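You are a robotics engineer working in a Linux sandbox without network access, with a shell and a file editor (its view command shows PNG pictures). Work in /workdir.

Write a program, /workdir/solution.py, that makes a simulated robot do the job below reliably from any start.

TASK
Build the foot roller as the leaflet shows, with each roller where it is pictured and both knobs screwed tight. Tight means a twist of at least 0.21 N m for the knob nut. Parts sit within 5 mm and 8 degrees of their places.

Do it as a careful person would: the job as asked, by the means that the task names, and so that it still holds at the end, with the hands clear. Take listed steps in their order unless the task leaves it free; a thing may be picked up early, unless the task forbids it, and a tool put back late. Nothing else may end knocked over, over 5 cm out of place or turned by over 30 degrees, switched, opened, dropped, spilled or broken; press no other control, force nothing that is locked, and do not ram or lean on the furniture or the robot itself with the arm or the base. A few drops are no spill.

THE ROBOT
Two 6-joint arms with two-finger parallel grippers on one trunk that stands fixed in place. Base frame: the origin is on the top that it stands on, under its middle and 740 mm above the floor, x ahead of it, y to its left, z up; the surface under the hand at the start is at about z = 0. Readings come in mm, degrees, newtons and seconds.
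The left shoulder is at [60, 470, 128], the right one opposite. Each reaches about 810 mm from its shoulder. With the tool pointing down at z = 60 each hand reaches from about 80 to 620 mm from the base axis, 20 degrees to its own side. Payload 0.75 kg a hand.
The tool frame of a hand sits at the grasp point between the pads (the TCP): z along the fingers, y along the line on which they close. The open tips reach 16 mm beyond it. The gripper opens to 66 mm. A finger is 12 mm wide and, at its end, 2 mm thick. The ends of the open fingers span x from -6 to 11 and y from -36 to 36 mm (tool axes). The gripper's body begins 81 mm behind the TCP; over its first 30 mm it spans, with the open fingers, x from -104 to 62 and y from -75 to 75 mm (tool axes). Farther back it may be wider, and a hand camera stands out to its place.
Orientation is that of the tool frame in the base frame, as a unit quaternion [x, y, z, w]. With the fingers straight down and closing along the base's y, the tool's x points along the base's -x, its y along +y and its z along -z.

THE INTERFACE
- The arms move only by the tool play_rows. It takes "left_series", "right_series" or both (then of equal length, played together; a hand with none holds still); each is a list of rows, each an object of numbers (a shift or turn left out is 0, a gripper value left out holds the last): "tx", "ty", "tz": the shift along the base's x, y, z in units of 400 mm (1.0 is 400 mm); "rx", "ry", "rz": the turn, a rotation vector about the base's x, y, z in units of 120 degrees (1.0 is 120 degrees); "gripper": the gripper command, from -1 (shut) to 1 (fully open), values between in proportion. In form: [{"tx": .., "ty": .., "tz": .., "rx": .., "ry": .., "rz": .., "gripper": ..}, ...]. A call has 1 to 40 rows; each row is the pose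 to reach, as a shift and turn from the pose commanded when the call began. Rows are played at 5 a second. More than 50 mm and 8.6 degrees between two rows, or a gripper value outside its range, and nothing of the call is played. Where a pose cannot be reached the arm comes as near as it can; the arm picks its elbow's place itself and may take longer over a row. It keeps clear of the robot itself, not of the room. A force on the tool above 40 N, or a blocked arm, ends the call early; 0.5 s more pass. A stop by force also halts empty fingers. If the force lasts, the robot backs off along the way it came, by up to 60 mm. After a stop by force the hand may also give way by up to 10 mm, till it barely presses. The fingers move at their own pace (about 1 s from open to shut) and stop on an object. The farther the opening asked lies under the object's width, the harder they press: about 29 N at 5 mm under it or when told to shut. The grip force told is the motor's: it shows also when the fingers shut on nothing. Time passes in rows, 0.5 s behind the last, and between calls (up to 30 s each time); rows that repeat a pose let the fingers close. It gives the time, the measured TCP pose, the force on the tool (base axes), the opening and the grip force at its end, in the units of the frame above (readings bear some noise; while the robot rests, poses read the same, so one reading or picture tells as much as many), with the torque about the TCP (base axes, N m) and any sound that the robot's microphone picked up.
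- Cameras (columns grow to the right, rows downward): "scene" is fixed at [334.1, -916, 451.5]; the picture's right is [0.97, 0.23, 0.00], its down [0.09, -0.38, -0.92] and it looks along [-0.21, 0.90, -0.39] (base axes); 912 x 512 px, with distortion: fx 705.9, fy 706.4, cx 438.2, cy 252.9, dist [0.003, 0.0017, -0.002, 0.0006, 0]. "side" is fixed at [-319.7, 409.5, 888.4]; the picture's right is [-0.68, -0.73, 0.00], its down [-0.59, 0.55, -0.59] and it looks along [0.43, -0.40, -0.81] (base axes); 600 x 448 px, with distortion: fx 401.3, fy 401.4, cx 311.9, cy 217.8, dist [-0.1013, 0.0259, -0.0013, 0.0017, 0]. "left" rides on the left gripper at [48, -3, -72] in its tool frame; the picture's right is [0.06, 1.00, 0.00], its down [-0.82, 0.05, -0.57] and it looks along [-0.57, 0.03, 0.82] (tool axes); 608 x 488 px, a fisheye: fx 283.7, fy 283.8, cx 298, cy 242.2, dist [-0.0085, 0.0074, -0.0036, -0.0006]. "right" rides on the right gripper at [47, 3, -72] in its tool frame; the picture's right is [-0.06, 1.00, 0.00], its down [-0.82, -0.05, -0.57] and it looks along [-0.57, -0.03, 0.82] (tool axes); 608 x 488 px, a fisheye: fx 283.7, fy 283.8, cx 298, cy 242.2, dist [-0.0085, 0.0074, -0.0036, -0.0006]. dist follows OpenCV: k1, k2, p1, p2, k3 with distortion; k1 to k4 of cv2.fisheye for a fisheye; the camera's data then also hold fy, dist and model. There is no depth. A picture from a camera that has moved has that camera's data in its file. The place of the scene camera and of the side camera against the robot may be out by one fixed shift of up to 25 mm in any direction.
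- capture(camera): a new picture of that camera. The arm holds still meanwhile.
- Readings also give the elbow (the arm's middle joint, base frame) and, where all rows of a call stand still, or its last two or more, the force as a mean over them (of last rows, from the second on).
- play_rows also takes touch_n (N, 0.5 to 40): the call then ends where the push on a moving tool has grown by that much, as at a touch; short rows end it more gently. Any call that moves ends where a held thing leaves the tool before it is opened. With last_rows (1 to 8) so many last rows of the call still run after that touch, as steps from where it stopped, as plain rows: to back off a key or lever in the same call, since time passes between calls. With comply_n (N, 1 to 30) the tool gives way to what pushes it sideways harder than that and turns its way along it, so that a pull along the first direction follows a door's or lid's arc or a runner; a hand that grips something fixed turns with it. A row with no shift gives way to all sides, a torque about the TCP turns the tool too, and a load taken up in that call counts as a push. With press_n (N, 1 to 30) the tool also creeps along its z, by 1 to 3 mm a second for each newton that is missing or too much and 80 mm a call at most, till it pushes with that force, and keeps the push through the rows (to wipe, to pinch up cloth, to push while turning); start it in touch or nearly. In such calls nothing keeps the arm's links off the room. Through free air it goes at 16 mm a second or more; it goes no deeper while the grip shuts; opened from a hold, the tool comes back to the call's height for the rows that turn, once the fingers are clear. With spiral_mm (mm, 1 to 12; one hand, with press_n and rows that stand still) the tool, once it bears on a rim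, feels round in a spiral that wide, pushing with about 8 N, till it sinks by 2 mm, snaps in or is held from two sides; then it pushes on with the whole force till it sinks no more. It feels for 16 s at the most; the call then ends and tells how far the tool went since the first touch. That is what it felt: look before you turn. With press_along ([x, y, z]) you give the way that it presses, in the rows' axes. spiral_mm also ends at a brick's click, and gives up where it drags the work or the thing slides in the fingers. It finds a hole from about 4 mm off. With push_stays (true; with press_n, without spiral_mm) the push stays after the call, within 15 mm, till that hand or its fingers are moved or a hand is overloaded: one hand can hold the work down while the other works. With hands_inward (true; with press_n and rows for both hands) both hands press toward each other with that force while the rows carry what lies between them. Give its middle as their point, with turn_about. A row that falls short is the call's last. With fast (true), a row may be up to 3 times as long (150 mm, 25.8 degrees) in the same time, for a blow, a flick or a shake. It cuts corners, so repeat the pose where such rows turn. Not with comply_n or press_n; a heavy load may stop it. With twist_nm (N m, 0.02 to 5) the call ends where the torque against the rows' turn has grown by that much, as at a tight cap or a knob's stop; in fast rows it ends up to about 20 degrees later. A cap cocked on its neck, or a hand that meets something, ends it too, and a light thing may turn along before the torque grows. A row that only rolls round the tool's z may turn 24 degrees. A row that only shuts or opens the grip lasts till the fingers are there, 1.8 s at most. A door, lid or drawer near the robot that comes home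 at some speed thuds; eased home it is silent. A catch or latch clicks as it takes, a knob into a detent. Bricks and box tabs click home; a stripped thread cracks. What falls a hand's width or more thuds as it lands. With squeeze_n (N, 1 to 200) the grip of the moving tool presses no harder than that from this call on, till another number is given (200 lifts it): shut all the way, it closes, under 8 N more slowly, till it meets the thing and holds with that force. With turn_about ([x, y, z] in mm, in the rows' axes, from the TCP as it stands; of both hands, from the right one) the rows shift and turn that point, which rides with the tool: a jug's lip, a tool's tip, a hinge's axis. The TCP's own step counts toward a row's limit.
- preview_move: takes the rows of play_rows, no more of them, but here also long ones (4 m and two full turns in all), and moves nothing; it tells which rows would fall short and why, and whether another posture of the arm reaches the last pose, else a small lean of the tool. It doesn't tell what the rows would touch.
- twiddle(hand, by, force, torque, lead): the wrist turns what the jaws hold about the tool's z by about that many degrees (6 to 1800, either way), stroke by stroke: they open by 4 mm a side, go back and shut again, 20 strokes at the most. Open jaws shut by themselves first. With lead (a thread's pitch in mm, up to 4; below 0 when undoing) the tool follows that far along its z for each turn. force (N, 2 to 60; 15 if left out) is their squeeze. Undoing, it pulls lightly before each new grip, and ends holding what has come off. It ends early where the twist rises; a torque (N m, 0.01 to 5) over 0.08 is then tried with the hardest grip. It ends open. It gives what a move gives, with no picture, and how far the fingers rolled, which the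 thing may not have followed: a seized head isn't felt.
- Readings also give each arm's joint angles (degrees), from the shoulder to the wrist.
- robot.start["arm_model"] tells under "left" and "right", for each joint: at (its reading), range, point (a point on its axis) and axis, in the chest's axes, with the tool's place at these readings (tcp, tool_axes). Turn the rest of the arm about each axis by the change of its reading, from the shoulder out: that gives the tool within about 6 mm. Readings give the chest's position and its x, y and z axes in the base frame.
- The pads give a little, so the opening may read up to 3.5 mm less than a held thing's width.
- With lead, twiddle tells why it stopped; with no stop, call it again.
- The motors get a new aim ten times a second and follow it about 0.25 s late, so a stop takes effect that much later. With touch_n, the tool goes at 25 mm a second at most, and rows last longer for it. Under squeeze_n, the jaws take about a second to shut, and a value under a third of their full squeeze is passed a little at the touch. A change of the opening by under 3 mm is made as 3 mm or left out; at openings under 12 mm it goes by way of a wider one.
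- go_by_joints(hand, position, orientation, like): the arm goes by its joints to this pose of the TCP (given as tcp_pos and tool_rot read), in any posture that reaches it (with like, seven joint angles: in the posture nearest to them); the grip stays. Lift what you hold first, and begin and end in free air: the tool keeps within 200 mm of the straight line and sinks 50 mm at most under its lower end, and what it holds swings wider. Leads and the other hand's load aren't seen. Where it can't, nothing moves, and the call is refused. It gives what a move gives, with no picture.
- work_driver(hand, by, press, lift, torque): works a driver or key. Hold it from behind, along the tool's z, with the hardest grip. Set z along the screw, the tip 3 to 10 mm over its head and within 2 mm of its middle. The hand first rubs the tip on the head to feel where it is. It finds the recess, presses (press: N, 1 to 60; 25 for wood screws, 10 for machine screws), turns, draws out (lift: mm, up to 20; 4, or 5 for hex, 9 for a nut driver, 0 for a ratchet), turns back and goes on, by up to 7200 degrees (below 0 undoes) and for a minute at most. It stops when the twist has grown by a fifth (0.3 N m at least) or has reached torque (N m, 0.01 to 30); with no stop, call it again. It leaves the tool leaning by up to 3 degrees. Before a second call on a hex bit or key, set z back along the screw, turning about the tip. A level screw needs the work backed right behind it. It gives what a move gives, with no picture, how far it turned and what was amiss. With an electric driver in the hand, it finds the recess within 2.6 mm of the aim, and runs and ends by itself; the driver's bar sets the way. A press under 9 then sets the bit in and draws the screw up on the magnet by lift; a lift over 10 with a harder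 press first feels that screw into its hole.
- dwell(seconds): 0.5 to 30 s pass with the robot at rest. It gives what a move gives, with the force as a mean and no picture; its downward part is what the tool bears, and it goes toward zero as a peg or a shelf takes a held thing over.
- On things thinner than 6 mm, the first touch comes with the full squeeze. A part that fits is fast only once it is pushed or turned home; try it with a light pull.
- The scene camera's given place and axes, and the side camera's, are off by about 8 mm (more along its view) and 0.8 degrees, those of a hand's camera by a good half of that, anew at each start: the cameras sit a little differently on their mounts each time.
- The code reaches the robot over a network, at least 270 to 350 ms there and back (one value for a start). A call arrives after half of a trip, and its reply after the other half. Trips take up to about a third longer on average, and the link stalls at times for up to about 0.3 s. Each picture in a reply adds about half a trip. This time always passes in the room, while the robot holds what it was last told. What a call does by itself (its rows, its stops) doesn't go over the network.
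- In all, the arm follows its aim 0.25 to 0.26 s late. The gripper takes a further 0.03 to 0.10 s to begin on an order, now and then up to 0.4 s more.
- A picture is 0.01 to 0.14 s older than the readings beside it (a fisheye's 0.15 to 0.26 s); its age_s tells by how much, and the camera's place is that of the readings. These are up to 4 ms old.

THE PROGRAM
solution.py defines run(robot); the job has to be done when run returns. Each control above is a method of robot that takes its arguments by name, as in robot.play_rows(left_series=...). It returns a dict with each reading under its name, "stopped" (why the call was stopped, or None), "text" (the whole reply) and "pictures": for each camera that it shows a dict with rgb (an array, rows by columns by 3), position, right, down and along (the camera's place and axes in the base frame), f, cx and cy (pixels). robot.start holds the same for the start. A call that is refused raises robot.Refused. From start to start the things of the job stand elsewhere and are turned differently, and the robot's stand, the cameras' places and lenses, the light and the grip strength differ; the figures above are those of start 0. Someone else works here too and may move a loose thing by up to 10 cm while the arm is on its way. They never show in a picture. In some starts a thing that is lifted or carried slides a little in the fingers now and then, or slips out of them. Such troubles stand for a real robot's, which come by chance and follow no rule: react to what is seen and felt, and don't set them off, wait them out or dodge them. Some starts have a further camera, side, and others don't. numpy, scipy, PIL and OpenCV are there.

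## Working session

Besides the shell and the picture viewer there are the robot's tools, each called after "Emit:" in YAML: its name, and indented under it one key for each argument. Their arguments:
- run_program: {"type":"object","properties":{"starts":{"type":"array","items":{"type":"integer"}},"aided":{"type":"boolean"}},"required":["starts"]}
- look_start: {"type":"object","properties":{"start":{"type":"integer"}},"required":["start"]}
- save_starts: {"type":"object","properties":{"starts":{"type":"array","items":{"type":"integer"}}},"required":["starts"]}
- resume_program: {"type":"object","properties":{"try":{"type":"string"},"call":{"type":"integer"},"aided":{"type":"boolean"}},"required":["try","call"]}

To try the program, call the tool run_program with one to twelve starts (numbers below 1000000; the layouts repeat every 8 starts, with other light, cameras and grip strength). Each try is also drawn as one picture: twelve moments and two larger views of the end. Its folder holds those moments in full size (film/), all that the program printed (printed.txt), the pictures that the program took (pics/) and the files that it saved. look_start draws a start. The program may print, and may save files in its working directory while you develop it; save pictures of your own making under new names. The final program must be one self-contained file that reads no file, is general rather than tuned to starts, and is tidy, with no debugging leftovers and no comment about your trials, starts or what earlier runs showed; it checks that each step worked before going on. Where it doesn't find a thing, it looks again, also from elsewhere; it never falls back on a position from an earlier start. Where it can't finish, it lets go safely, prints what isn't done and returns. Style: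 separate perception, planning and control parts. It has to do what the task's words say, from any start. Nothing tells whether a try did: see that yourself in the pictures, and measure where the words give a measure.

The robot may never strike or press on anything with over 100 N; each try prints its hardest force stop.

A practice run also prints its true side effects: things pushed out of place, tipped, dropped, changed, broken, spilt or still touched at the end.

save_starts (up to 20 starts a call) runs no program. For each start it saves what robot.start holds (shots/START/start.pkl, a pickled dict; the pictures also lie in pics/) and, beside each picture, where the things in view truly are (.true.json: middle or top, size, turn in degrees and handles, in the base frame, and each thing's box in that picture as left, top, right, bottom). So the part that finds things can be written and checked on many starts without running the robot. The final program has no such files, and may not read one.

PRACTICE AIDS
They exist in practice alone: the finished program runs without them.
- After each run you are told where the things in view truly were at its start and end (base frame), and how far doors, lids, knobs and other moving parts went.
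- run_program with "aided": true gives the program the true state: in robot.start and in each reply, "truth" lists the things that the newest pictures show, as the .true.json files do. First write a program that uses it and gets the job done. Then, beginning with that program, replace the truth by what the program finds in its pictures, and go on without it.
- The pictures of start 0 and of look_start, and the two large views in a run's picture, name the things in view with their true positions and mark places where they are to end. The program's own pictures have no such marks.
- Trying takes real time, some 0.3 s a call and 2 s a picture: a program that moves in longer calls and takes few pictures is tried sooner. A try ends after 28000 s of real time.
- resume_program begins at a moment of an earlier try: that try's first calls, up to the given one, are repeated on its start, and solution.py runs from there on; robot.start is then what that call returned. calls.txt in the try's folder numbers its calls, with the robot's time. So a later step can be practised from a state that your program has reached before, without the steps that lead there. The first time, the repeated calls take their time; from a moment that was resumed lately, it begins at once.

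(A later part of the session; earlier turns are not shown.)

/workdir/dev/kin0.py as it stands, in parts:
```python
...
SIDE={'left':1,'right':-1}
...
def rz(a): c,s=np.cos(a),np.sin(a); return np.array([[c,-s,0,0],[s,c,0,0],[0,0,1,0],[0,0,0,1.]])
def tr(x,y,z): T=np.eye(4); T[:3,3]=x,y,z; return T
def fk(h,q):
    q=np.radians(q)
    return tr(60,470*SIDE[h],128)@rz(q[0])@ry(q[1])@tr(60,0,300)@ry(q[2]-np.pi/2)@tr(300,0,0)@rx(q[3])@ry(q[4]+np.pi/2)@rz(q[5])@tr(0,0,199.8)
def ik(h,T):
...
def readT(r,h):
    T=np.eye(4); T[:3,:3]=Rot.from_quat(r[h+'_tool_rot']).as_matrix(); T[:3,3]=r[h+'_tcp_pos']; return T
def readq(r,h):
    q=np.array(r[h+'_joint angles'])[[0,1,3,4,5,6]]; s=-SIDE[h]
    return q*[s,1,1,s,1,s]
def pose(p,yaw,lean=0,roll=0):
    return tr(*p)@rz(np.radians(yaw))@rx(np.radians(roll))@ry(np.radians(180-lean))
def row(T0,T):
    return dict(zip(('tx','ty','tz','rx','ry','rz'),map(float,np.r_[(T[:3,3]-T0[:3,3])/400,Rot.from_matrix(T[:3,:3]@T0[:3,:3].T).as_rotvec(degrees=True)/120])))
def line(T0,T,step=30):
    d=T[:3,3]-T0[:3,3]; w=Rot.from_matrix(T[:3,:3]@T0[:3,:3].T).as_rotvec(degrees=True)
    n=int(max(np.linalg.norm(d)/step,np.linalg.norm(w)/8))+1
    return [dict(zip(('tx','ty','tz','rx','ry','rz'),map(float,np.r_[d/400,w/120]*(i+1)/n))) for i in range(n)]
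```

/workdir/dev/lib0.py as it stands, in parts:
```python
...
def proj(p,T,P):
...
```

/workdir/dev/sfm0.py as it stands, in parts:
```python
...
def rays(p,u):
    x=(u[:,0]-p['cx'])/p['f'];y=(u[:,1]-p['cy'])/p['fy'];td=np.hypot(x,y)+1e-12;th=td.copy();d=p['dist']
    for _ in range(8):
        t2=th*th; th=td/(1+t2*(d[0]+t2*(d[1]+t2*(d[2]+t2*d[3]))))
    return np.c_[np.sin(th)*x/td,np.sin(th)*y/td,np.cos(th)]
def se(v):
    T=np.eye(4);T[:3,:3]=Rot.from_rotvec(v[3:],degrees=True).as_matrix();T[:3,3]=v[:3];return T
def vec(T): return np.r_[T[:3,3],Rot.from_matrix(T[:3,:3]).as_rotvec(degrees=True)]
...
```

```bash
cd /workdir; cat > dev/fit0.py <<'E'
from sfm0 import *
for d in sys.argv[1:]:
  S=pickle.load(open(d+'/sfm.pkl','rb'));L=S['L']
  for h in('left','right'):
    I=[i for i,e in enumerate(L) if e['h']==h and ((S['ci']==i)&(S['e']<1)).sum()>50]
    X0=np.mean([vec(np.linalg.inv(readT(L[i]['r'],h))@S['C'][i]) for i in I],0)
    Q=np.array([ik(h,S['C'][i]@np.linalg.inv(se(X0))) for i in I]); QC=np.array([ik(h,L[i]['cmd']) for i in I])
    def f(x,k=1):
        out=[]
        for i,q in zip(I,Q):
            T=S['T'][i].copy();T[:3,3]=(T[:3,3]-[170,0,300])*(1+x[6]/100)+[170,0,300];T=tr(170,0,300)@se(x[:6])@tr(-170,0,-300)@T
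            out.append(vec(np.linalg.inv(fk(h,q+x[7:13])@se(x[13:19]))@T@np.linalg.inv(se(X0))))
        out=np.array(out)
        return np.r_[(out*[1,1,1,4,4,4]).ravel(),x*.05] if k else out
    s=least_squares(f,np.zeros(19),loss='soft_l1');x=s.x;o=f(x,0)
    print(d,h,len(I),'X0',X0,'\n gauge',x[:7],'\n joints',x[7:13],'\n tool',x[13:],'\n res',o.std(0))
    if d==sys.argv[1]:
      for n,i in enumerate(I):
        T=S['T'][i].copy();T[:3,3]=(T[:3,3]-[170,0,300])*(1+x[6]/100)+[170,0,300];T=tr(170,0,300)@se(x[:6])@tr(-170,0,-300)@T
        qt=ik(h,T@np.linalg.inv(se(x[13:19])@se(X0)))
        if h=='right' and qt is not None: print(L[i]['tag'],np.round(Q[n],1),qt-Q[n]-x[7:13])
E
cd dev; python3 fit0.py ../runs/003_start0 ../runs/003_start4
```

```text
../runs/003_start0 left 93 X0 [ 47.98  -3.88 -71.87 -28.02 -26.52  83.58] 
 gauge [ 0.42 -1.29  1.06 -0.66  0.12 -0.71  4.34] 
 joints [-0.26 -0.59  0.11  0.77 -0.85 -0.44] 
 tool [-6.63  0.7   8.57 -0.37  0.06 -0.43] 
 res [0.13 0.14 0.18 0.02 0.02 0.02]
../runs/003_start0 right 93 X0 [ 46.43   1.75 -71.74 -26.87 -28.43  90.21] 
 gauge [-0.26 -0.09 -3.54 -0.77  0.91 -0.99  4.35] 
 joints [-0.94  0.45 -0.15  1.81  1.88 -3.43] 
 tool [-0.19  3.47 -4.37  0.09  0.09 -3.43] 
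 res [0.16 0.18 0.14 0.03 0.03 0.03]
go [ 44.7 -29.1 111.9   0.1  98.    0.1] [ 0.16 -0.01 -0.03 -0.05  0.04  0.23]
base [75.9 19.  69.2 -0.2 92.6  0.5] [-0.01 -0.03  0.04  0.   -0.03 -0.03]
j0 [76.8 19.  69.  -0.  92.9  0. ] [-0.    0.   -0.01 -0.02  0.   -0.03]
j0 [77.9 19.1 68.8 -0.  93.   0. ] [-0.02 -0.02  0.02 -0.02 -0.03 -0.02]
j0 [77.7 19.1 68.7 -0.  93.  -0.1] [-0.03 -0.03  0.05 -0.01 -0.03 -0.06]
j0 [76.9 19.2 68.6  0.1 93.1 -0.2] [-0.02 -0.   -0.02  0.02  0.   -0.03]
j0 [76.5 19.2 68.6  0.1 93.1 -0.2] [ 0.    0.01 -0.03 -0.01  0.03 -0.03]
j0 [76.2 19.3 68.4 -0.1 93.2 -0.2] [ 0.01 -0.04  0.09 -0.02 -0.04 -0.  ]
j0 [75.2 19.2 68.5 -0.1 93.1 -0. ] [ 0.02  0.06 -0.05 -0.03  0.02 -0.02]
j0 [75.3 19.2 68.6 -0.1 93.   0. ] [ 0.01  0.05 -0.06 -0.02  0.03 -0.03]
j0 [75.8 19.3 68.5 -0.1 92.9  0. ] [-0.03 -0.05  0.09 -0.02 -0.07 -0.06]
j1 [75.8 19.9 68.6 -0.1 92.9  0. ] [ 0.02  0.01 -0.07 -0.01  0.07  0.01]
j1 [75.9 21.4 68.4 -0.  93.2  0.1] [ 0.   -0.04  0.06 -0.01 -0.04 -0.02]
j1 [75.9 21.4 68.3 -0.  93.4  0.1] [ 0.   -0.02  0.03 -0.   -0.04 -0.03]
j1 [75.9 21.4 68.2 -0.1 93.5  0.1] [ 0.05 -0.06  0.07 -0.03 -0.03  0.05]
j1 [75.9 21.3 67.9 -0.2 93.7  0.1] [-0.04  0.    0.04  0.03 -0.02 -0.05]
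j1 [75.9 21.3 67.9 -0.  93.6  0.1] [-0.01 -0.02  0.04  0.01 -0.03 -0.04]
j1 [75.9 20.4 67.8  0.1 93.5  0.1] [-0.03 -0.05  0.07  0.03 -0.03 -0.05]
j1 [75.9 20.3 67.8  0.1 93.5  0.1] [ 0.01 -0.04  0.03 -0.    0.01 -0.01]
j1 [75.9 20.3 67.8 -0.1 93.4  0.1] [ 0.   -0.04  0.1   0.01 -0.05 -0.01]
j2 [75.9 20.3 68.3 -0.  93.4  0.1] [-0.02  0.   -0.02  0.02  0.03 -0.03]
j2 [75.9 20.2 69.3  0.  93.4  0.1] [-0.    0.03 -0.05 -0.    0.03  0.  ]
j2 [75.8 20.2 69.3  0.1 93.5  0.1] [ 0.02  0.02 -0.04 -0.01  0.03  0.02]
j2 [75.9 20.2 69.3 -0.  93.5  0.1] [ 0.01 -0.03  0.04  0.01 -0.01  0.01]
j2 [75.9 20.2 68.8 -0.  93.5  0.1] [-0.01 -0.05  0.08 -0.01 -0.03 -0.03]
j2 [75.9 20.2 68.4 -0.  93.4  0.1] [-0.02  0.02 -0.01  0.01 -0.   -0.03]
j2 [75.9 20.2 67.6 -0.2 93.5  0.1] [-0.02 -0.01  0.07  0.01 -0.06 -0.03]
j2 [75.9 20.2 67.5 -0.1 93.5  0. ] [ 0.04 -0.02  0.05 -0.02 -0.05  0.03]
j2 [75.9 20.2 67.5 -0.1 93.5  0.1] [ 0.03 -0.02  0.04 -0.02 -0.04  0.03]
j3 [76.  20.2 67.9  1.7 93.3  0.1] [-0.06 -0.02  0.01  0.04  0.01 -0.08]
j3 [75.9 20.2 67.8  3.6 93.5  0.1] [ 0.   -0.04  0.07 -0.   -0.03 -0.01]
j3 [76.  20.1 67.9  3.2 93.5  0.1] [-0.03 -0.    0.01 -0.02  0.   -0.04]
j3 [75.9 20.2 67.8  2.2 93.5  0.1] [-0.01 -0.07  0.08  0.02 -0.03 -0.03]
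j3 [75.9 20.1 67.9  1.1 93.5  0.1] [ 0.03  0.02 -0.06 -0.02  0.02 -0.  ]
j3 [75.9 20.1 67.8  0.2 93.6  0.1] [ 0.01 -0.01  0.05 -0.   -0.06 -0.01]
j3 [75.9 20.1 67.8 -1.9 93.5  0.1] [ 0.05 -0.01  0.05 -0.02 -0.06  0.03]
j3 [75.9 20.1 67.9 -1.3 93.4  0.1] [ 0.02 -0.01  0.02 -0.03 -0.02  0.01]
j3 [75.9 20.1 67.8 -0.1 93.4  0.1] [-0.02 -0.02  0.08 -0.01 -0.07 -0.03]
j4 [75.9 20.1 67.9 -0.  95.2  0.1] [-0.02  0.   -0.   -0.01 -0.01 -0.03]
j4 [75.9 20.1 67.9  0.  97.   0.1] [ 0.    0.    0.   -0.    0.02 -0.01]
j4 [75.8 20.1 67.9 -0.1 97.   0.1] [-0.01  0.03 -0.02  0.04  0.01 -0.04]
j4 [75.9 20.1 67.8  0.  95.6  0.1] [-0.   -0.01  0.06 -0.01 -0.04 -0.02]
j4 [75.9 20.1 67.9 -0.  95.   0.1] [-0.01  0.01 -0.01  0.03  0.   -0.02]
j4 [75.9 20.1 67.8  0.1 93.8  0.1] [ 0.01  0.01 -0.02 -0.01  0.03 -0.02]
j4 [75.9 20.  67.9 -0.  91.5  0.1] [ 0.03 -0.02  0.01 -0.04 -0.04  0.03]
j4 [75.9 20.  68.  -0.2 91.9  0.1] [ 0.03 -0.01  0.04 -0.03 -0.06  0.01]
j4 [75.9 20.  68.1 -0.2 93.1  0.1] [ 0.01  0.04 -0.07 -0.02  0.04 -0.  ]
j5 [75.9 20.1 67.9 -0.1 93.3  1.7] [ 0.01 -0.06  0.09  0.01 -0.03 -0.02]
j5 [76.  20.  68.  -0.1 93.4  3.6] [-0.02  0.    0.02 -0.   -0.02 -0.07]
j5 [75.9 20.1 67.9  0.  93.3  3.2] [ 0.02 -0.06  0.1  -0.01 -0.05  0.  ]
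j5 [75.9 20.  68.   0.  93.6  2.4] [-0.    0.03 -0.02 -0.01 -0.02 -0.02]
j5 [75.9 20.  67.9 -0.1 93.3  1.4] [-0.02 -0.02  0.04  0.   -0.05 -0.01]
j5 [76.  20.  68.  -0.1 93.6  0.2] [ 0.01  0.02 -0.02 -0.01  0.   -0.01]
j5 [76.  20.  68.  -0.  93.5 -1.7] [ 0.    0.05 -0.1  -0.02  0.05 -0.01]
j5 [76.  20.  68.1  0.1 93.4 -1.5] [-0.    0.05 -0.08 -0.02  0.05 -0.01]
j5 [75.9 20.  68.   0.1 93.7 -0.4] [ 0.03 -0.05  0.07 -0.02 -0.05  0.01]
rand [ 56.3  -4.3  88.9   8.7  89.7 -48.4] [ 0.01 -0.03  0.08 -0.01 -0.06 -0.02]
rand [ 77.   14.7  63.5   0.1  98.7 -40.7] [ 0.02 -0.05  0.05 -0.   -0.04 -0.  ]
rand [67.2  8.3 75.7 -0.  99.3 34.8] [-0.09  0.04 -0.06  0.06  0.04 -0.08]
rand [ 70.9 -16.7 109.2  -0.3  79.8  59.1] [-0.05  0.01 -0.06  0.09  0.1  -0.02]
rand [ 50.5 -29.2 111.4   6.1 100.4   7.4] [ 0.02  0.02 -0.07  0.05  0.09  0.09]
rand [ 51.8 -29.9 120.8  -2.8  80.5 -18.2] [-0.01 -0.07  0.12  0.01 -0.11 -0.  ]
rand [ 45.2 -13.1 101.7   7.   95.  -54.1] [ 0.06 -0.02  0.02 -0.02 -0.03  0.07]
rand [ 49.8 -13.   99.2   5.7 101.5 -36.8] [ 0.04 -0.02  0.03 -0.01 -0.03  0.07]
rand [ 69.8   5.5  80.4  -1.7 106.4 -59. ] [ 0.04  0.12 -0.18  0.01  0.15  0.08]
rand [ 46.1 -23.1 115.    6.7  83.9  52.4] [ 0.09 -0.11  0.13 -0.01 -0.09  0.12]
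rand [62.9 -8.3 91.6  0.1 83.1 30.8] [-0.07  0.02 -0.01  0.05 -0.02 -0.08]
rand [63.2 -4.7 88.5 -4.2 91.  34.1] [ 0.02  0.04 -0.1   0.    0.08  0.05]
rand [ 71.5  29.6  47.   -0.4 117.3  -8.3] [ 0.03  0.07 -0.13 -0.08  0.08  0.05]
rand [ 62.2 -17.3 111.2   4.5  75.   35.4] [ 0.01  0.01 -0.07  0.08  0.1  -0.01]
rand [ 57.4 -10.6 104.8   1.4  80.2  38. ] [ 0.04  0.09 -0.09 -0.02  0.06  0.11]
rand [ 61.  -15.8  99.3  -6.2 103.4  -8.4] [-0.05 -0.04  0.02  0.04  0.02 -0.02]
rand [ 61.3   7.1  78.    3.9 107.  -27.9] [ 0.08  0.04 -0.09 -0.05  0.06  0.1 ]
rand [ 53.4 -24.3 110.6   7.7  96.2 -56.1] [-0.08 -0.09  0.09  0.03 -0.02 -0.08]
rand [ 67.8   1.3  89.9  -2.6  84.7 -19.2] [-0.08 -0.01  0.02  0.06 -0.03 -0.11]
rand [ 68.8  26.8  50.6  -7.  117.9  47.1] [ 0.04  0.08 -0.04 -0.08  0.    0.16]
rand [66.6 -5.2 98.2 -9.6 88.1 31.9] [-0.13  0.03 -0.09  0.08  0.05 -0.13]
rand [ 62.   -2.7  90.   -4.3 106.3  12.1] [-0.03 -0.01 -0.01 -0.    0.02  0.03]
rand [ 49.7 -21.8 104.7   1.5 108.5  22.3] [ 0.02 -0.03  0.01  0.    0.01  0.12]
rand [ 75.6  -5.6  91.9  -3.6  83.  -29.7] [-0.01  0.02 -0.06  0.04  0.07 -0.04]
rand [ 63.8  -2.4  91.2  -7.8  99.7 -53.3] [-0.03  0.12 -0.15  0.01  0.08  0.  ]
rand [ 70.3  23.9  48.6  -0.9 119.9 -12.7] [ 0.09  0.01 -0.06 -0.1   0.07  0.09]
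rand [ 71.1 -23.2 109.2  -8.9  89.7 -11.2] [-0.06 -0.02 -0.01  0.05 -0.01 -0.04]
rand [ 62.5   4.6  88.3   7.8  97.7 -45.3] [ 0.01  0.05 -0.04  0.01 -0.02  0.  ]
rand [ 46.1 -15.6 105.8   6.5  92.7  16.8] [-0.04  0.05 -0.03  0.03  0.03 -0.03]
rand [ 47.8 -22.  108.2   7.5  83.3 -43.6] [ 0.02 -0.04  0.1   0.01 -0.08 -0.02]
rand [ 72.1  22.9  56.9  -5.9 104.3  53.8] [-0.03  0.09 -0.18 -0.01  0.1  -0.  ]
rand [79.9 12.2 77.1 -5.3 78.6 42.3] [-0.05 -0.05  0.06  0.08 -0.05 -0.05]
rand [ 62.4 -14.6  98.5  10.   91.6   3.9] [-0.06  0.03  0.01  0.06 -0.05 -0.08]
rand [ 46.  -23.3 107.7   3.2  85.6 -18.8] [-0.09 -0.04  0.03  0.07 -0.02 -0.11]
rand [ 69.4  17.7  60.7   1.4 112.2   3.9] [ 0.06  0.07 -0.14 -0.01  0.07  0.08]
rand [ 57.1 -17.9 110.9  -1.8  85.   14.6] [-0.09  0.03 -0.02  0.08  0.02 -0.08]
home [ 45.6 -29.  112.   -0.3  98.2   0.6] [-0.05 -0.01  0.01  0.02 -0.01  0.  ]
../runs/003_start4 left 93 X0 [ 47.47  -1.93 -71.77 -28.07 -26.44  83.64] 
 gauge [-2.07 11.32 -2.37 -1.15 -2.58 -0.17  8.16] 
 joints [-1.92 -0.05 -0.66  5.45  1.85 -0.76] 
 tool [-4.99  1.94  5.07 -0.36  0.36 -0.75] 
 res [0.17 0.21 0.27 0.04 0.04 0.04]
../runs/003_start4 right 93 X0 [ 48.6    3.28 -71.65 -26.89 -28.53  90.21] 
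 gauge [ 0.85  4.46 -8.55 -0.85 -2.39 -0.63  8.01] 
 joints [-0.75  0.    0.07  0.44  1.16  0.47] 
 tool [-1.12  3.77 -0.38 -0.3  -0.07  0.47] 
 res [0.18 0.19 0.16 0.03 0.03 0.03]
```

```bash
cd /workdir; cat > dev/fit1.py <<'E'
from sfm0 import *
def model(h,q,x):
    # x: 6 offsets, 6 camera, 3 flex, 5 base
    qr=np.radians(q); a=qr[1]+qr[2]-np.pi/2
    T=fk(h,q); u=np.array([np.cos(qr[0]),np.sin(qr[0]),0]); l3=T[:3,2]@u
    l2=np.cos(a); l1=np.sin(qr[1]+.197)
    t3=.08*l3*.9; t2=t3+.3*l2*1.3; t1=t2+.306*l1*2.1
    dq=x[:6]+np.array([0,x[12]*t1,x[13]*t2,0,x[14]*t3,0])
    B=tr(60,470*SIDE[h],0)
    return B@se(np.r_[x[15:20],0])@np.linalg.inv(B)@fk(h,q+dq)
for d in sys.argv[1:]:
  S=pickle.load(open(d+'/sfm.pkl','rb'));L=S['L']
  p=pickle.load(open('/workdir/shots/0/start.pkl','rb'))['pictures']['left']
  X0={h:se(np.mean([vec(np.linalg.inv(readT(e['r'],h))@S['C'][i]) for i,e in enumerate(L) if e['h']==h],0)) for h in SIDE}
  Q=[ik(e['h'],S['C'][i]@np.linalg.inv(X0[e['h']])) for i,e in enumerate(L)]
  use=np.array([e['tag'] in('rand','base','home','go') and q is not None for e,q in zip(L,Q)])
  ok=(S['e']<1.2)&use[S['ci']]; cnt=np.bincount(S['pi'][ok],minlength=len(S['X'])); ok&=cnt[S['pi']]>=4
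  ci=S['ci'][ok];_,pi=np.unique(S['pi'][ok],return_inverse=True);uv=S['uv'][ok];R=rays(p,uv)
  dist=np.linalg.norm(S['X'][S['pi'][ok]]-S['T'][ci,:3,3],axis=1)
  def cams(x):
    out=[]
    for e,q in zip(L,Q):
        y=x[:20] if e['h']=='left' else x[20:]
        out.append(model(e['h'],q,y)@tr(*y[6:9])@X0[e['h']]@se(np.r_[0,0,0,y[9:12]]) if q is not None else np.eye(4))
    return np.array(out)
  G=sp.csr_matrix((1/dist**2,(pi,np.arange(len(pi)))))
  def f(x,k=0):
    T=cams(x);o=T[ci,:3,3];r=np.einsum('nij,nj->ni',T[ci,:3,:3],R);P=np.eye(3)-r[:,:,None]*r[:,None]
    X=np.linalg.solve((G@P.reshape(-1,9)).reshape(-1,3,3),(G@np.einsum('nij,nj->ni',P,o))[...,None])[...,0]
    if k: return X
    return (proj(p,np.eye(4),np.einsum('ni,nij->nj',X[pi]-o,T[ci,:3,:3]))-uv).ravel()
  for name,sf,sb in(('plain',1e-3,1e-3),('base',1e-3,1),('both',1,1),('flex',1,1e-3)):
    sig=np.tile(np.r_[[3]*6,[6]*3,[.4]*3,[sf]*3,[sb*4]*3,sb,sb],2)
    s=least_squares(lambda x:np.r_[f(x*sig)/.4,x],np.zeros(40),loss='soft_l1',max_nfev=25)
    x=s.x*sig;X=f(x,1); m=(abs(X[:,2])<6)&(abs(X[:,1])<450)&(X[:,0]>0)&(X[:,0]<330)
    print(d,name,round(s.cost),len(pi),np.median(abs(s.fun))*.4,'\n',x[:20],'\n',x[20:],'table',m.sum(),np.median(X[m,2]))
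  pickle.dump(dict(T=cams(x),x=x,X0=X0,Q=Q,X=X),open(d+'/cal.pkl','wb'))
E
cd dev; export OMP_NUM_THREADS=1 OPENBLAS_NUM_THREADS=1; python3 fit1.py ../runs/003_start0 >/tmp/o1 & python3 fit1.py ../runs/003_start4; wait; cat /tmp/o1
```

```text
../runs/003_start4 plain 6973 11643 0.20970289773525508 
 [-2.26  0.58 -0.85  5.53  1.73 -1.37 -5.29  1.28  5.29  0.32  0.34  0.16 -0.    0.    0.   -0.   -0.   -0.    0.   -0.  ] 
 [-0.18 -0.3   0.12  0.41  1.13  1.02 -1.08  3.43 -0.2  -0.03  0.25  0.17 -0.    0.    0.   -0.    0.    0.    0.    0.  ] table 32 2.3967011500176296
../runs/003_start4 base 6477 11643 0.19928836356461943 
 [-1.99  0.35 -0.96  5.51  1.94 -1.36 -5.13  1.45  4.8   0.28  0.32  0.15  0.   -0.    0.   -0.22 -1.92 -0.46  0.37  0.01] 
 [-0.4  -0.16  0.14  0.42  1.13  0.98 -0.87  3.21  0.23 -0.07  0.27  0.18  0.    0.    0.    0.22  1.92  0.46  0.1  -0.01] table 33 2.833090046468025
../runs/003_start4 both 6440 11643 0.19822283190947587 
 [-1.99  0.17 -0.31  5.53  1.86 -1.36 -5.12  1.46  5.28  0.28  0.32  0.15  0.09 -1.26  2.44 -0.22 -2.16 -0.44  0.38  0.02] 
 [-0.4  -0.21  0.29  0.4   1.09  0.98 -0.95  3.24  0.57 -0.06  0.27  0.18  0.05 -0.25  1.27  0.22  2.17  0.45  0.09 -0.03] table 35 2.4427077815259786
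../runs/003_start4 flex 6827 11643 0.2072185622238294 
 [-2.17  0.76 -0.34  5.5   1.62 -1.36 -5.31  1.31  6.34  0.33  0.33  0.16 -0.13 -1.35  4.44  0.   -0.   -0.    0.   -0.  ] 
 [-0.29 -0.05 -0.03  0.43  1.09  0.99 -1.03  3.45  0.29 -0.04  0.25  0.17 -0.11  0.26  0.74  0.    0.    0.    0.    0.  ] table 39 1.8188918972510286
../runs/003_start0 plain 6354 13743 0.17895011494857727 
 [-0.56 -0.27  0.11  0.81 -0.87 -0.81 -6.69  0.05  8.69  0.03  0.31  0.17 -0.   -0.    0.    0.    0.   -0.   -0.    0.  ] 
 [-1.01 -0.03 -0.23  1.77  2.06 -6.79 -0.22  3.15 -3.79  0.01 -0.01 -0.08  0.   -0.   -0.    0.   -0.    0.    0.   -0.  ] table 58 1.5899100342294268
../runs/003_start0 base 6051 13743 0.17173478719851687 
 [-0.68 -0.48  0.12  0.84 -0.88 -0.82 -6.6   0.07  8.76  0.01  0.3   0.18 -0.    0.    0.   -0.18  0.24 -0.16  0.03  0.38] 
 [-1.07  0.36 -0.21  1.82  2.02 -6.75 -0.53  3.26 -3.96  0.07 -0.02 -0.09  0.    0.    0.    0.18 -0.24  0.16  0.16 -0.34] table 59 1.6665284459882888
../runs/003_start0 both 6039 13743 0.1716920714151513 
 [-0.68 -0.49  0.33  0.84 -0.91 -0.81 -6.6   0.07  8.95  0.01  0.31  0.17 -0.01 -0.47  1.   -0.18  0.27 -0.17  0.01  0.36] 
 [-1.07  0.38 -0.55  1.81  2.01 -6.76 -0.6   3.3  -3.9   0.08 -0.02 -0.09  0.02  0.84 -0.66  0.18 -0.27  0.18  0.16 -0.36] table 58 1.8569821301197527
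../runs/003_start0 flex 6337 13743 0.179097294391255 
 [-0.58 -0.26  0.33  0.8  -0.89 -0.8  -6.67  0.06  8.84  0.03  0.31  0.16 -0.03 -0.54  0.98 -0.    0.   -0.   -0.    0.  ] 
 [-1.   -0.11 -0.24  1.76  2.05 -6.78 -0.29  3.16 -3.86  0.02 -0.01 -0.08  0.08  0.17 -0.37 -0.   -0.    0.    0.   -0.  ] table 59 1.4363301374160267
```

```bash
cd /workdir; cat dev/kin0.py - > solution.py <<'E'
def run(robot):
    np.set_printoptions(precision=2,suppress=True,linewidth=200)
    log=[];cmd={}
    rng=np.random.default_rng(1)
    for h in SIDE:
        s=SIDE[h]
        T=pose([200,330*s,260],-45*s)
        r=robot.go_by_joints(hand=h,position=list(T[:3,3]),orientation=list(Rot.from_matrix(T[:3,:3]).as_quat())); cmd[h]=T
    def jmove(q,n,hold,tag):
        kw={}
        for h in SIDE:
            s=-SIDE[h]; qq=q*[s,1,1,s,1,s]; q0=ik(h,cmd[h])
            u=np.r_[(1-np.cos(np.pi*np.arange(1,n+1)/n))/2,np.ones(hold)]
            kw[h+'_series']=[row(cmd[h],fk(h,q0+(qq-q0)*a)) for a in u]; cmd[h]=fk(h,qq)
        r=robot.play_rows(**kw)
        log.append((tag,{h:(ik(h,cmd[h]),ik(h,readT(r,h)),readq(r,h),r[h+'_force'],r[h+'_torque']) for h in SIDE},r['time_s'],r['stopped']))
    for k in range(14):
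        x=rng.uniform(170,240);y=rng.uniform(130,320);z=rng.uniform(215,260)
        if k%2: x=rng.uniform(380,560);y=rng.uniform(500,600);z=rng.uniform(100,220); x=min(x,430)+0; y=rng.uniform(600,830)
        az=np.degrees(np.arctan2(470-y,x-60))
        q=ik('right',pose([x,-y,z],az,rng.uniform(-5,15),0)@rz(np.radians(rng.uniform(-30,30))))
        if k%2: q[0]=rng.uniform(35,42); q=ik('right',fk('right',q)); T=fk('right',q); T[2,3]=300; q=ik('right',pose([60+0.72*np.hypot(x-60,470-y)*.95,-470+.69*np.hypot(x-60,470-y)*.95,290],43.8,10))
        jmove(q,14,0,'big'); jmove(q,1,0,'hold'); jmove(q,1,0,'hold')
        for m in range(8):
            q=q+rng.choice([-1,1],6)*np.array([.6,2.6,1.4,.8,1,.8])*rng.uniform(1,1.4,6)*(1 if m%2==0 else 1)
            jmove(q,3,0,'small')
            if m%4==0: jmove(q,1,0,'hold')
        sg=rng.choice([-1,1],6); q=q+sg*np.array([.6,2.6,1.4,.8,1,.8]); jmove(q,3,0,'small')
        for m in range(8):
            q=q+sg*.1; jmove(q,1,0,'creep')
    pickle.dump(log,open('log.pkl','wb'))
E
```

```text
(no output)
```

Emit:
run_program:
  starts: [2,5,10,13]

```text
start 2: the program ran to its end; ended at 419 s after 310 calls; force stops 0; side effects: none; picture: runs/004_start2/film.png
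truly, at the start (base frame, mm): roller frame middle [165.0, -18.0, 82.0], turned 97.0 degrees; axle middle [71.0, -320.0, 73.0], turned 92.0 degrees; axle middle [70.0, -274.0, 73.0], turned 92.0 degrees; axle middle [69.0, -228.0, 73.0], turned 92.0 degrees; ribbed roller middle [256.0, -167.0, 14.0], turned 70.0 degrees; knobbed roller middle [289.0, 87.0, 14.0], turned 93.0 degrees; knobbed roller middle [223.0, 136.0, 14.0], turned 97.0 degrees; ribbed roller middle [270.0, -236.0, 14.0], turned 69.0 degrees; ribbed roller middle [3.0, -165.0, 14.0], turned 82.0 degrees; knobbed roller middle [145.0, 189.0, 14.0], turned 95.0 degrees; knobbed roller middle [171.0, 262.0, 14.0], turned 99.0 degrees; ribbed roller middle [181.0, -266.0, 14.0], turned 110.0 degrees; long roller middle [150.0, -343.0, 27.0], turned 81.0 degrees; long roller middle [176.0, 360.0, 27.0], turned 108.0 degrees; top cheek middle [52.0, 199.0, 10.0], turned 102.0 degrees; knob nut middle [243.0, -98.0, 13.0], turned 113.0 degrees
truly, at the end (base frame, mm): roller frame middle [165.0, -18.0, 82.0], turned 97.0 degrees; axle middle [71.0, -320.0, 73.0], turned 92.0 degrees; axle middle [70.0, -274.0, 73.0], turned 92.0 degrees; axle middle [69.0, -228.0, 73.0], turned 92.0 degrees; ribbed roller middle [256.0, -167.0, 14.0], turned 70.0 degrees; knobbed roller middle [289.0, 87.0, 14.0], turned 93.0 degrees; knobbed roller middle [223.0, 136.0, 14.0], turned 97.0 degrees; ribbed roller middle [270.0, -236.0, 14.0], turned 69.0 degrees; ribbed roller middle [3.0, -165.0, 14.0], turned 82.0 degrees; knobbed roller middle [145.0, 189.0, 14.0], turned 95.0 degrees; knobbed roller middle [171.0, 262.0, 14.0], turned 99.0 degrees; ribbed roller middle [181.0, -266.0, 14.0], turned 110.0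 degrees; long roller middle [150.0, -343.0, 27.0], turned 81.0 degrees; long roller middle [176.0, 360.0, 27.0], turned 108.0 degrees; top cheek middle [52.0, 199.0, 10.0], turned 102.0 degrees; knob nut middle [243.0, -98.0, 13.0], turned 113.0 degrees

start 5: the program ran to its end; ended at 403 s after 310 calls; force stops 0; side effects: none; picture: runs/004_start5/film.png
truly, at the start (base frame, mm): roller frame middle [170.0, -9.0, 82.0], turned 100.0 degrees; axle middle [-20.0, -223.0, 73.0], turned 78.0 degrees; axle middle [-11.0, -178.0, 73.0], turned 78.0 degrees; axle middle [-1.0, -133.0, 73.0], turned 78.0 degrees; ribbed roller middle [252.0, -128.0, 14.0], turned 68.0 degrees; knobbed roller middle [235.0, 187.0, 14.0], turned 76.0 degrees; knobbed roller middle [331.0, 193.0, 14.0], turned 122.0 degrees; ribbed roller middle [204.0, -226.0, 14.0], turned 104.0 degrees; ribbed roller middle [69.0, -107.0, 14.0], turned 71.0 degrees; knobbed roller middle [152.0, 159.0, 14.0], turned 90.0 degrees; knobbed roller middle [139.0, 232.0, 14.0], turned 114.0 degrees; ribbed roller middle [81.0, -271.0, 14.0], turned 94.0 degrees; long roller middle [261.0, -329.0, 27.0], turned 60.0 degrees; long roller middle [236.0, 313.0, 27.0], turned 62.0 degrees; top cheek middle [-2.0, 230.0, 10.0], turned 75.0 degrees; knob nut middle [282.0, -63.0, 13.0], turned 129.0 degrees
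truly, at the end (base frame, mm): roller frame middle [170.0, -9.0, 82.0], turned 100.0 degrees; axle middle [-20.0, -223.0, 73.0], turned 78.0 degrees; axle middle [-11.0, -178.0, 73.0], turned 78.0 degrees; axle middle [-1.0, -133.0, 73.0], turned 78.0 degrees; ribbed roller middle [252.0, -128.0, 14.0], turned 68.0 degrees; knobbed roller middle [235.0, 187.0, 14.0], turned 76.0 degrees; knobbed roller middle [331.0, 193.0, 14.0], turned 122.0 degrees; ribbed roller middle [204.0, -226.0, 14.0], turned 104.0 degrees; ribbed roller middle [69.0, -107.0, 14.0], turned 71.0 degrees; knobbed roller middle [152.0, 159.0, 14.0], turned 90.0 degrees; knobbed roller middle [139.0, 232.0, 14.0], turned 114.0 degrees; ribbed roller middle [81.0, -271.0, 14.0], turned 94.0 degrees; long roller middle [261.0, -329.0, 27.0], turned 60.0 degrees; long roller middle [236.0, 313.0, 27.0], turned 62.0 degrees; top cheek middle [-2.0, 230.0, 10.0], turned 75.0 degrees; knob nut middle [282.0, -63.0, 13.0], turned 129.0 degrees

start 10: the program ran to its end; ended at 421 s after 310 calls; force stops 0; side effects: none; picture: runs/004_start10/film.png
truly, at the start (base frame, mm): roller frame middle [165.0, -18.0, 82.0], turned 97.0 degrees; axle middle [71.0, -320.0, 73.0], turned 92.0 degrees; axle middle [70.0, -274.0, 73.0], turned 92.0 degrees; axle middle [69.0, -228.0, 73.0], turned 92.0 degrees; ribbed roller middle [256.0, -167.0, 14.0], turned 70.0 degrees; knobbed roller middle [289.0, 87.0, 14.0], turned 93.0 degrees; knobbed roller middle [223.0, 136.0, 14.0], turned 97.0 degrees; ribbed roller middle [270.0, -236.0, 14.0], turned 69.0 degrees; ribbed roller middle [3.0, -165.0, 14.0], turned 82.0 degrees; knobbed roller middle [145.0, 189.0, 14.0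], turned 95.0 degrees; knobbed roller middle [171.0, 262.0, 14.0], turned 99.0 degrees; ribbed roller middle [181.0, -266.0, 14.0], turned 110.0 degrees; long roller middle [150.0, -343.0, 27.0], turned 81.0 degrees; long roller middle [176.0, 360.0, 27.0], turned 108.0 degrees; top cheek middle [52.0, 199.0, 10.0], turned 102.0 degrees; knob nut middle [243.0, -98.0, 13.0], turned 113.0 degrees
truly, at the end (base frame, mm): roller frame middle [165.0, -18.0, 82.0], turned 97.0 degrees; axle middle [71.0, -320.0, 73.0], turned 92.0 degrees; axle middle [70.0, -274.0, 73.0], turned 92.0 degrees; axle middle [69.0, -228.0, 73.0], turned 92.0 degrees; ribbed roller middle [256.0, -167.0, 14.0], turned 70.0 degrees; knobbed roller middle [289.0, 87.0, 14.0], turned 93.0 degrees; knobbed roller middle [223.0, 136.0, 14.0], turned 97.0 degrees; ribbed roller middle [270.0, -236.0, 14.0], turned 69.0 degrees; ribbed roller middle [3.0, -165.0, 14.0], turned 82.0 degrees; knobbed roller middle [145.0, 189.0, 14.0], turned 95.0 degrees; knobbed roller middle [171.0, 262.0, 14.0], turned 99.0 degrees; ribbed roller middle [181.0, -266.0, 14.0], turned 110.0 degrees; long roller middle [150.0, -343.0, 27.0], turned 81.0 degrees; long roller middle [176.0, 360.0, 27.0], turned 108.0 degrees; top cheek middle [52.0, 199.0, 10.0], turned 102.0 degrees; knob nut middle [243.0, -98.0, 13.0], turned 113.0 degrees

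start 13: the program ran to its end; ended at 433 s after 310 calls; force stops 0; side effects: none; picture: runs/004_start13/film.png
truly, at the start (base frame, mm): roller frame middle [170.0, -9.0, 82.0], turned 100.0 degrees; axle middle [-20.0, -223.0, 73.0], turned 78.0 degrees; axle middle [-11.0, -178.0, 73.0], turned 78.0 degrees; axle middle [-1.0, -133.0, 73.0], turned 78.0 degrees; ribbed roller middle [252.0, -128.0, 14.0], turned 68.0 degrees; knobbed roller middle [235.0, 187.0, 14.0], turned 77.0 degrees; knobbed roller middle [331.0, 193.0, 14.0], turned 122.0 degrees; ribbed roller middle [204.0, -226.0, 14.0], turned 104.0 degrees; ribbed roller middle [69.0, -107.0, 14.0], turned 71.0 degrees; knobbed roller middle [152.0, 159.0, 14.0], turned 90.0 degrees; knobbed roller middle [139.0, 232.0, 14.0], turned 114.0 degrees; ribbed roller middle [81.0, -271.0, 14.0], turned 94.0 degrees; long roller middle [261.0, -329.0, 27.0], turned 60.0 degrees; long roller middle [236.0, 313.0, 27.0], turned 62.0 degrees; top cheek middle [-2.0, 230.0, 10.0], turned 75.0 degrees; knob nut middle [282.0, -62.0, 13.0], turned 129.0 degrees
truly, at the end (base frame, mm): roller frame middle [170.0, -9.0, 82.0], turned 100.0 degrees; axle middle [-20.0, -223.0, 73.0], turned 78.0 degrees; axle middle [-11.0, -178.0, 73.0], turned 78.0 degrees; axle middle [-1.0, -133.0, 73.0], turned 78.0 degrees; ribbed roller middle [252.0, -128.0, 14.0], turned 68.0 degrees; knobbed roller middle [235.0, 187.0, 14.0], turned 77.0 degrees; knobbed roller middle [331.0, 193.0, 14.0], turned 122.0 degrees; ribbed roller middle [204.0, -226.0, 14.0], turned 104.0 degrees; ribbed roller middle [69.0, -107.0, 14.0], turned 71.0 degrees; knobbed roller middle [152.0, 159.0,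 14.0], turned 90.0 degrees; knobbed roller middle [139.0, 232.0, 14.0], turned 114.0 degrees; ribbed roller middle [81.0, -271.0, 14.0], turned 94.0 degrees; long roller middle [261.0, -329.0, 27.0], turned 60.0 degrees; long roller middle [236.0, 313.0, 27.0], turned 62.0 degrees; top cheek middle [-2.0, 230.0, 10.0], turned 75.0 degrees; knob nut middle [282.0, -62.0, 13.0], turned 129.0 degrees
```

```bash
cd /workdir; cat > dev/fr0.py <<'E'
from kin0 import *
np.set_printoptions(precision=2,suppress=True,linewidth=200)
def loads(q):
    qr=np.radians(q); a=qr[1]+qr[2]-np.pi/2
    t3=.07*np.cos(a+qr[4]); t2=t3+.39*np.cos(a); t1=t2+.64*np.sin(qr[1]+.197)
    return np.array([0,t1,t2,0,t3,0])
for st in (2,5,10,13):
  log=pickle.load(open(f'../runs/004_start{st}/log.pkl','rb'))
  for h in SIDE:
    tag=np.array([e[0] for e in log]);C=np.array([e[1][h][0] for e in log]);M=np.array([e[1][h][1] for e in log]);G=np.array([loads(q) for q in M])
    sg=np.sign(np.diff(C,axis=0,prepend=C[:1]).round(4)); E=M-C
    out=[]
    for j in range(6):
        m=tag=='small'
        A=np.c_[np.ones(len(C)),-sg[:,j]]
        if j==1: A=np.c_[A,G[:,j],-sg[:,j]*abs(G[:,j])]
        x=np.linalg.lstsq(A[m],E[m,j],rcond=None)[0]; r=E[:,j]-A@x; c=tag=='creep'
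        out.append(f"{x} sd {r[m].std():.2f} cr {(r*sg[:,j])[c].mean():.2f}/{r[c].std():.2f}")
    print(st,h,' | '.join(out))
    if st==2 and h=='left':
        for i in range(22,46): print(tag[i],sg[i].astype(int),E[i],M[i]-M[i-1],log[i][1][h][3])
    hm=tag=='hold'; print('   hold move',np.diff(M,axis=0,prepend=M[:1])[hm].std(0))
E
cd dev; python3 fr0.py
```

```text
2 left [0.15 0.2 ] sd 0.17 cr 0.02/0.16 | [0.13 0.48 1.8  0.83] sd 0.14 cr 0.03/0.12 | [0.27 0.48] sd 0.22 cr 0.19/0.27 | [-0.04  0.14] sd 0.14 cr -0.02/0.15 | [0.09 0.22] sd 0.18 cr 0.07/0.21 | [0.1 0.2] sd 0.21 cr 0.06/0.25
big [ 1  1 -1  1  1 -1] [-0.17  0.16  0.92 -0.14 -0.02  0.44] [  0.87  41.95 -65.94   5.52  17.29 -13.58] [-2.7, 2.8, -3.2]
hold [0 0 0 0 0 0] [-0.16  0.33  0.61 -0.14  0.12  0.45] [ 0.01  0.17 -0.31 -0.    0.14  0.01] [-3.9, 3.3, -4.4]
hold [0 0 0 0 0 0] [-0.17  0.44  0.39 -0.14  0.22  0.44] [-0.01  0.1  -0.21  0.    0.11 -0.01] [-3.6, 3.1, -2.0]
small [1 1 1 1 1 1] [ 0.    0.02  0.16 -0.15 -0.23  0.08] [0.78 2.46 1.4  0.82 0.8  0.57] [0.2, -0.5, 0.8]
hold [0 0 0 0 0 0] [-0.01 -0.03  0.4  -0.09 -0.27  0.08] [-0.01 -0.05  0.25  0.07 -0.05  0.  ] [0.2, -0.5, 1.3]
small [ 1  1  1 -1 -1  1] [-0.12  0.25 -0.07  0.34  0.13 -0.22] [ 0.69  3.54  1.38 -0.49 -0.81  0.56] [1.4, -0.7, 2.1]
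small [-1  1 -1  1 -1  1] [ 0.37  0.43  0.62 -0.21  0.3  -0.25] [-0.12  3.05 -1.14  0.48 -0.89  0.89] [-1.7, 2.1, -2.4]
small [ 1 -1 -1 -1  1  1] [-0.26  2.42  0.75  0.22 -0.09 -0.22] [ 0.11 -1.48 -1.67 -0.49  0.78  0.95] [1.1, -0.3, -2.2]
small [ 1 -1 -1  1 -1  1] [-0.29  2.48  0.55  0.    0.5  -0.39] [ 0.64 -2.87 -1.93  0.9  -0.71  0.88] [0.4, 0.4, -2.1]
hold [0 0 0 0 0 0] [-0.27  2.47  0.25 -0.03  0.56 -0.37] [ 0.02 -0.01 -0.3  -0.04  0.05  0.02] [0.6, 0.3, -1.7]
small [-1  1  1 -1 -1 -1] [0.26 0.13 0.   0.29 0.18 0.22] [-0.24  0.78  1.2  -0.64 -1.47 -0.24] [1.4, -0.3, 2.4]
small [-1  1 -1 -1  1  1] [ 0.31  0.39  0.58  0.09 -0.06 -0.12] [-0.74  3.41 -0.91 -1.31  0.92  0.55] [-3.9, 3.6, -2.2]
small [-1  1  1  1  1 -1] [ 0.13  0.29  0.22  0.02 -0.2   0.03] [-0.82  2.9   1.17  1.01  1.01 -0.96] [-0.3, 1.4, 0.6]
small [ 1  1  1 -1  1 -1] [-0.17  0.23 -0.04  0.25 -0.32  0.3 ] [ 0.3   2.54  1.14 -0.57  0.88 -0.53] [-0.3, -1.3, 0.7]
creep [ 1  1  1 -1  1 -1] [-0.09  0.66 -0.11  0.06  0.13  0.2 ] [ 0.18  0.53  0.03 -0.29  0.56 -0.2 ] [-2.1, 2.0, 0.1]
creep [ 1  1  1 -1  1 -1] [-0.09  0.68 -0.29  0.08  0.21  0.14] [ 0.1   0.12 -0.08 -0.08  0.18 -0.16] [0.6, 0.5, 1.7]
creep [ 1  1  1 -1  1 -1] [-0.23  0.52  0.17  0.2  -0.14  0.11] [-0.04 -0.06  0.56  0.02 -0.24 -0.14] [0.7, -1.0, 0.4]
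creep [ 1  1  1 -1  1 -1] [-0.16  0.38  0.17  0.21 -0.33  0.27] [ 0.17 -0.04  0.1  -0.09 -0.1   0.06] [0.8, -0.9, 1.1]
creep [ 1  1  1 -1  1 -1] [-0.04  0.43  0.05 -0.06 -0.21  0.2 ] [ 0.22  0.15 -0.02 -0.37  0.22 -0.17] [-1.3, -0.1, 0.4]
creep [ 1  1  1 -1  1 -1] [-0.13  0.49 -0.17  0.02  0.    0.16] [ 0.01  0.16 -0.12 -0.02  0.32 -0.14] [-0.5, 0.1, 0.1]
creep [ 1  1  1 -1  1 -1] [-0.13  0.41 -0.11  0.12 -0.27  0.15] [ 0.1   0.02  0.16 -0.   -0.17 -0.1 ] [0.5, -0.4, 0.4]
creep [ 1  1  1 -1  1 -1] [-0.27  0.22  0.25  0.35 -0.45  0.21] [-0.05 -0.09  0.46  0.13 -0.08 -0.04] [1.0, -0.3, 1.4]
big [-1 -1  1  1 -1 -1] [ 0.29  1.46  0.09 -0.3  -0.02  0.18] [-20.64 -39.55  35.1    0.82  -2.05 -31.36] [0.8, -2.3, 2.0]
hold [0 0 0 0 0 0] [ 0.28  1.35  0.18 -0.3  -0.01  0.17] [-0.01 -0.11  0.09 -0.    0.02 -0.01] [2.5, -2.3, 1.2]
   hold move [0.06 0.09 0.14 0.07 0.09 0.08]
2 right [-0.2   0.16] sd 0.18 cr 0.01/0.18 | [0.23 0.61 1.64 0.79] sd 0.17 cr 0.08/0.16 | [0.3  0.44] sd 0.21 cr 0.13/0.23 | [0.01 0.18] sd 0.15 cr -0.01/0.15 | [0.05 0.23] sd 0.17 cr 0.06/0.19 | [-0.15  0.22] sd 0.21 cr 0.06/0.28
   hold move [0.05 0.09 0.1  0.05 0.09 0.08]
5 left [0.17 0.17] sd 0.16 cr 0.00/0.15 | [0.25 0.55 1.65 0.94] sd 0.15 cr 0.05/0.13 | [0.31 0.44] sd 0.22 cr 0.14/0.23 | [-0.07  0.14] sd 0.13 cr -0.05/0.16 | [0.04 0.24] sd 0.18 cr 0.02/0.19 | [0.13 0.2 ] sd 0.20 cr 0.05/0.21
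   hold move [0.05 0.08 0.12 0.06 0.08 0.09]
5 right [-0.16  0.15] sd 0.18 cr -0.01/0.15 | [0.13 0.51 1.81 0.79] sd 0.14 cr 0.08/0.16 | [0.24 0.36] sd 0.22 cr 0.15/0.25 | [0.02 0.17] sd 0.13 cr -0.01/0.15 | [0.11 0.19] sd 0.18 cr 0.08/0.19 | [-0.1   0.13] sd 0.23 cr -0.00/0.20
   hold move [0.06 0.06 0.09 0.07 0.07 0.06]
10 left [0.18 0.19] sd 0.20 cr 0.04/0.15 | [0.16 0.53 1.78 0.78] sd 0.20 cr 0.13/0.18 | [0.24 0.47] sd 0.29 cr 0.14/0.24 | [-0.04  0.1 ] sd 0.14 cr -0.07/0.17 | [0.11 0.25] sd 0.22 cr 0.10/0.23 | [0.15 0.22] sd 0.23 cr 0.04/0.22
   hold move [0.06 0.07 0.13 0.05 0.09 0.07]
10 right [-0.18  0.16] sd 0.18 cr -0.03/0.17 | [0.12 0.59 1.89 0.85] sd 0.16 cr 0.05/0.17 | [0.25 0.37] sd 0.27 cr 0.15/0.28 | [0.   0.18] sd 0.15 cr 0.01/0.15 | [0.08 0.18] sd 0.22 cr 0.05/0.24 | [-0.13  0.19] sd 0.22 cr 0.01/0.23
   hold move [0.06 0.11 0.13 0.09 0.13 0.09]
13 left [0.14 0.19] sd 0.16 cr -0.01/0.15 | [0.18 0.64 1.81 0.79] sd 0.11 cr 0.06/0.12 | [0.25 0.42] sd 0.19 cr 0.18/0.27 | [-0.04  0.13] sd 0.15 cr -0.02/0.15 | [0.09 0.22] sd 0.16 cr 0.06/0.20 | [0.1  0.16] sd 0.22 cr 0.03/0.22
   hold move [0.05 0.09 0.09 0.07 0.08 0.11]
13 right [-0.16  0.17] sd 0.15 cr 0.01/0.13 | [0.12 0.53 1.78 0.73] sd 0.13 cr -0.01/0.14 | [0.29 0.36] sd 0.20 cr 0.15/0.29 | [-0.01  0.15] sd 0.14 cr -0.02/0.15 | [0.04 0.24] sd 0.17 cr 0.05/0.25 | [-0.12  0.16] sd 0.19 cr 0.04/0.21
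   hold move [0.06 0.09 0.11 0.07 0.08 0.08]
```

```bash
cd /workdir/dev; cat > plot.py <<'E'
import numpy as np, cv2
COL=[(220,0,0),(0,140,0),(0,0,220),(200,120,0),(150,0,150),(0,150,150),(0,0,0)]
def panel(series,title='',w=900,h=260,line=True):
    im=np.full((h,w,3),255,np.uint8)
    xs=np.concatenate([np.asarray(s[0],float) for s in series]);ys=np.concatenate([np.asarray(s[1],float) for s in series])
    x0,x1,y0,y1=xs.min(),xs.max()+1e-9,ys.min(),ys.max()+1e-9
    f=lambda x,y:np.c_[50+(np.asarray(x)-x0)/(x1-x0)*(w-60),h-20-(np.asarray(y)-y0)/(y1-y0)*(h-40)].astype(np.int32)
    for y in np.linspace(y0,y1,5):
        a=f([x0,x1],[y,y]); cv2.line(im,a[0],a[1],(220,220,220)); cv2.putText(im,f'{y:.2f}',(2,a[0][1]+4),0,.4,(0,0,0))
    for x in np.linspace(x0,x1,7): cv2.putText(im,f'{x:.1f}',(f([x],[y0])[0][0]-20,h-4),0,.4,(0,0,0))
    for s,c in zip(series,COL):
        a=f(*s)
        if line: cv2.polylines(im,[a],False,c,1,cv2.LINE_AA)
        for b in a: cv2.circle(im,b,2,c,-1)
    cv2.putText(im,title,(60,14),0,.5,(0,0,0)); return im
E
cat > fr1.py <<'E'
from kin0 import *; from plot import *; from mont import mont
def loads(q):
    qr=np.radians(q); a=qr[1]+qr[2]-np.pi/2
    t3=.07*np.cos(a+qr[4]); t2=t3+.39*np.cos(a); t1=t2+.64*np.sin(qr[1]+.197)
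    return np.array([0,t1,t2,0,t3,0])
log=pickle.load(open(f'../runs/004_start5/log.pkl','rb'));h='right'
tag=np.array([e[0] for e in log]);C=np.array([e[1][h][0] for e in log]);M=np.array([e[1][h][2] for e in log]);G=np.array([loads(q) for q in M]);t=np.array([e[2] for e in log])
sg=np.sign(np.diff(C,axis=0,prepend=C[:1]).round(4)); E=M-C
P=[]
for j in range(6):
    m=(tag!='hold')
    A=np.c_[np.ones(len(C)),-sg[:,j]]
    if j==1: A=np.c_[A,G[:,j],-sg[:,j]*abs(G[:,j])]
    x=np.linalg.lstsq(A[m],E[m,j],rcond=None)[0]; r=E[:,j]-A@x
    P.append(panel([(t[m],r[m])],f'j{j} vs t',1100,220)); P.append(panel([(C[m&(sg[:,j]==s),j],E[m&(sg[:,j]==s),j]) for s in(1,-1)],f'j{j} vs q',700,220,line=False))
cv2.imwrite('/tmp/m.png',np.vstack([np.hstack(P[i:i+2]) for i in range(0,12,2)])[...,::-1])
E
python3 fr1.py
```

```text
(no output)
```

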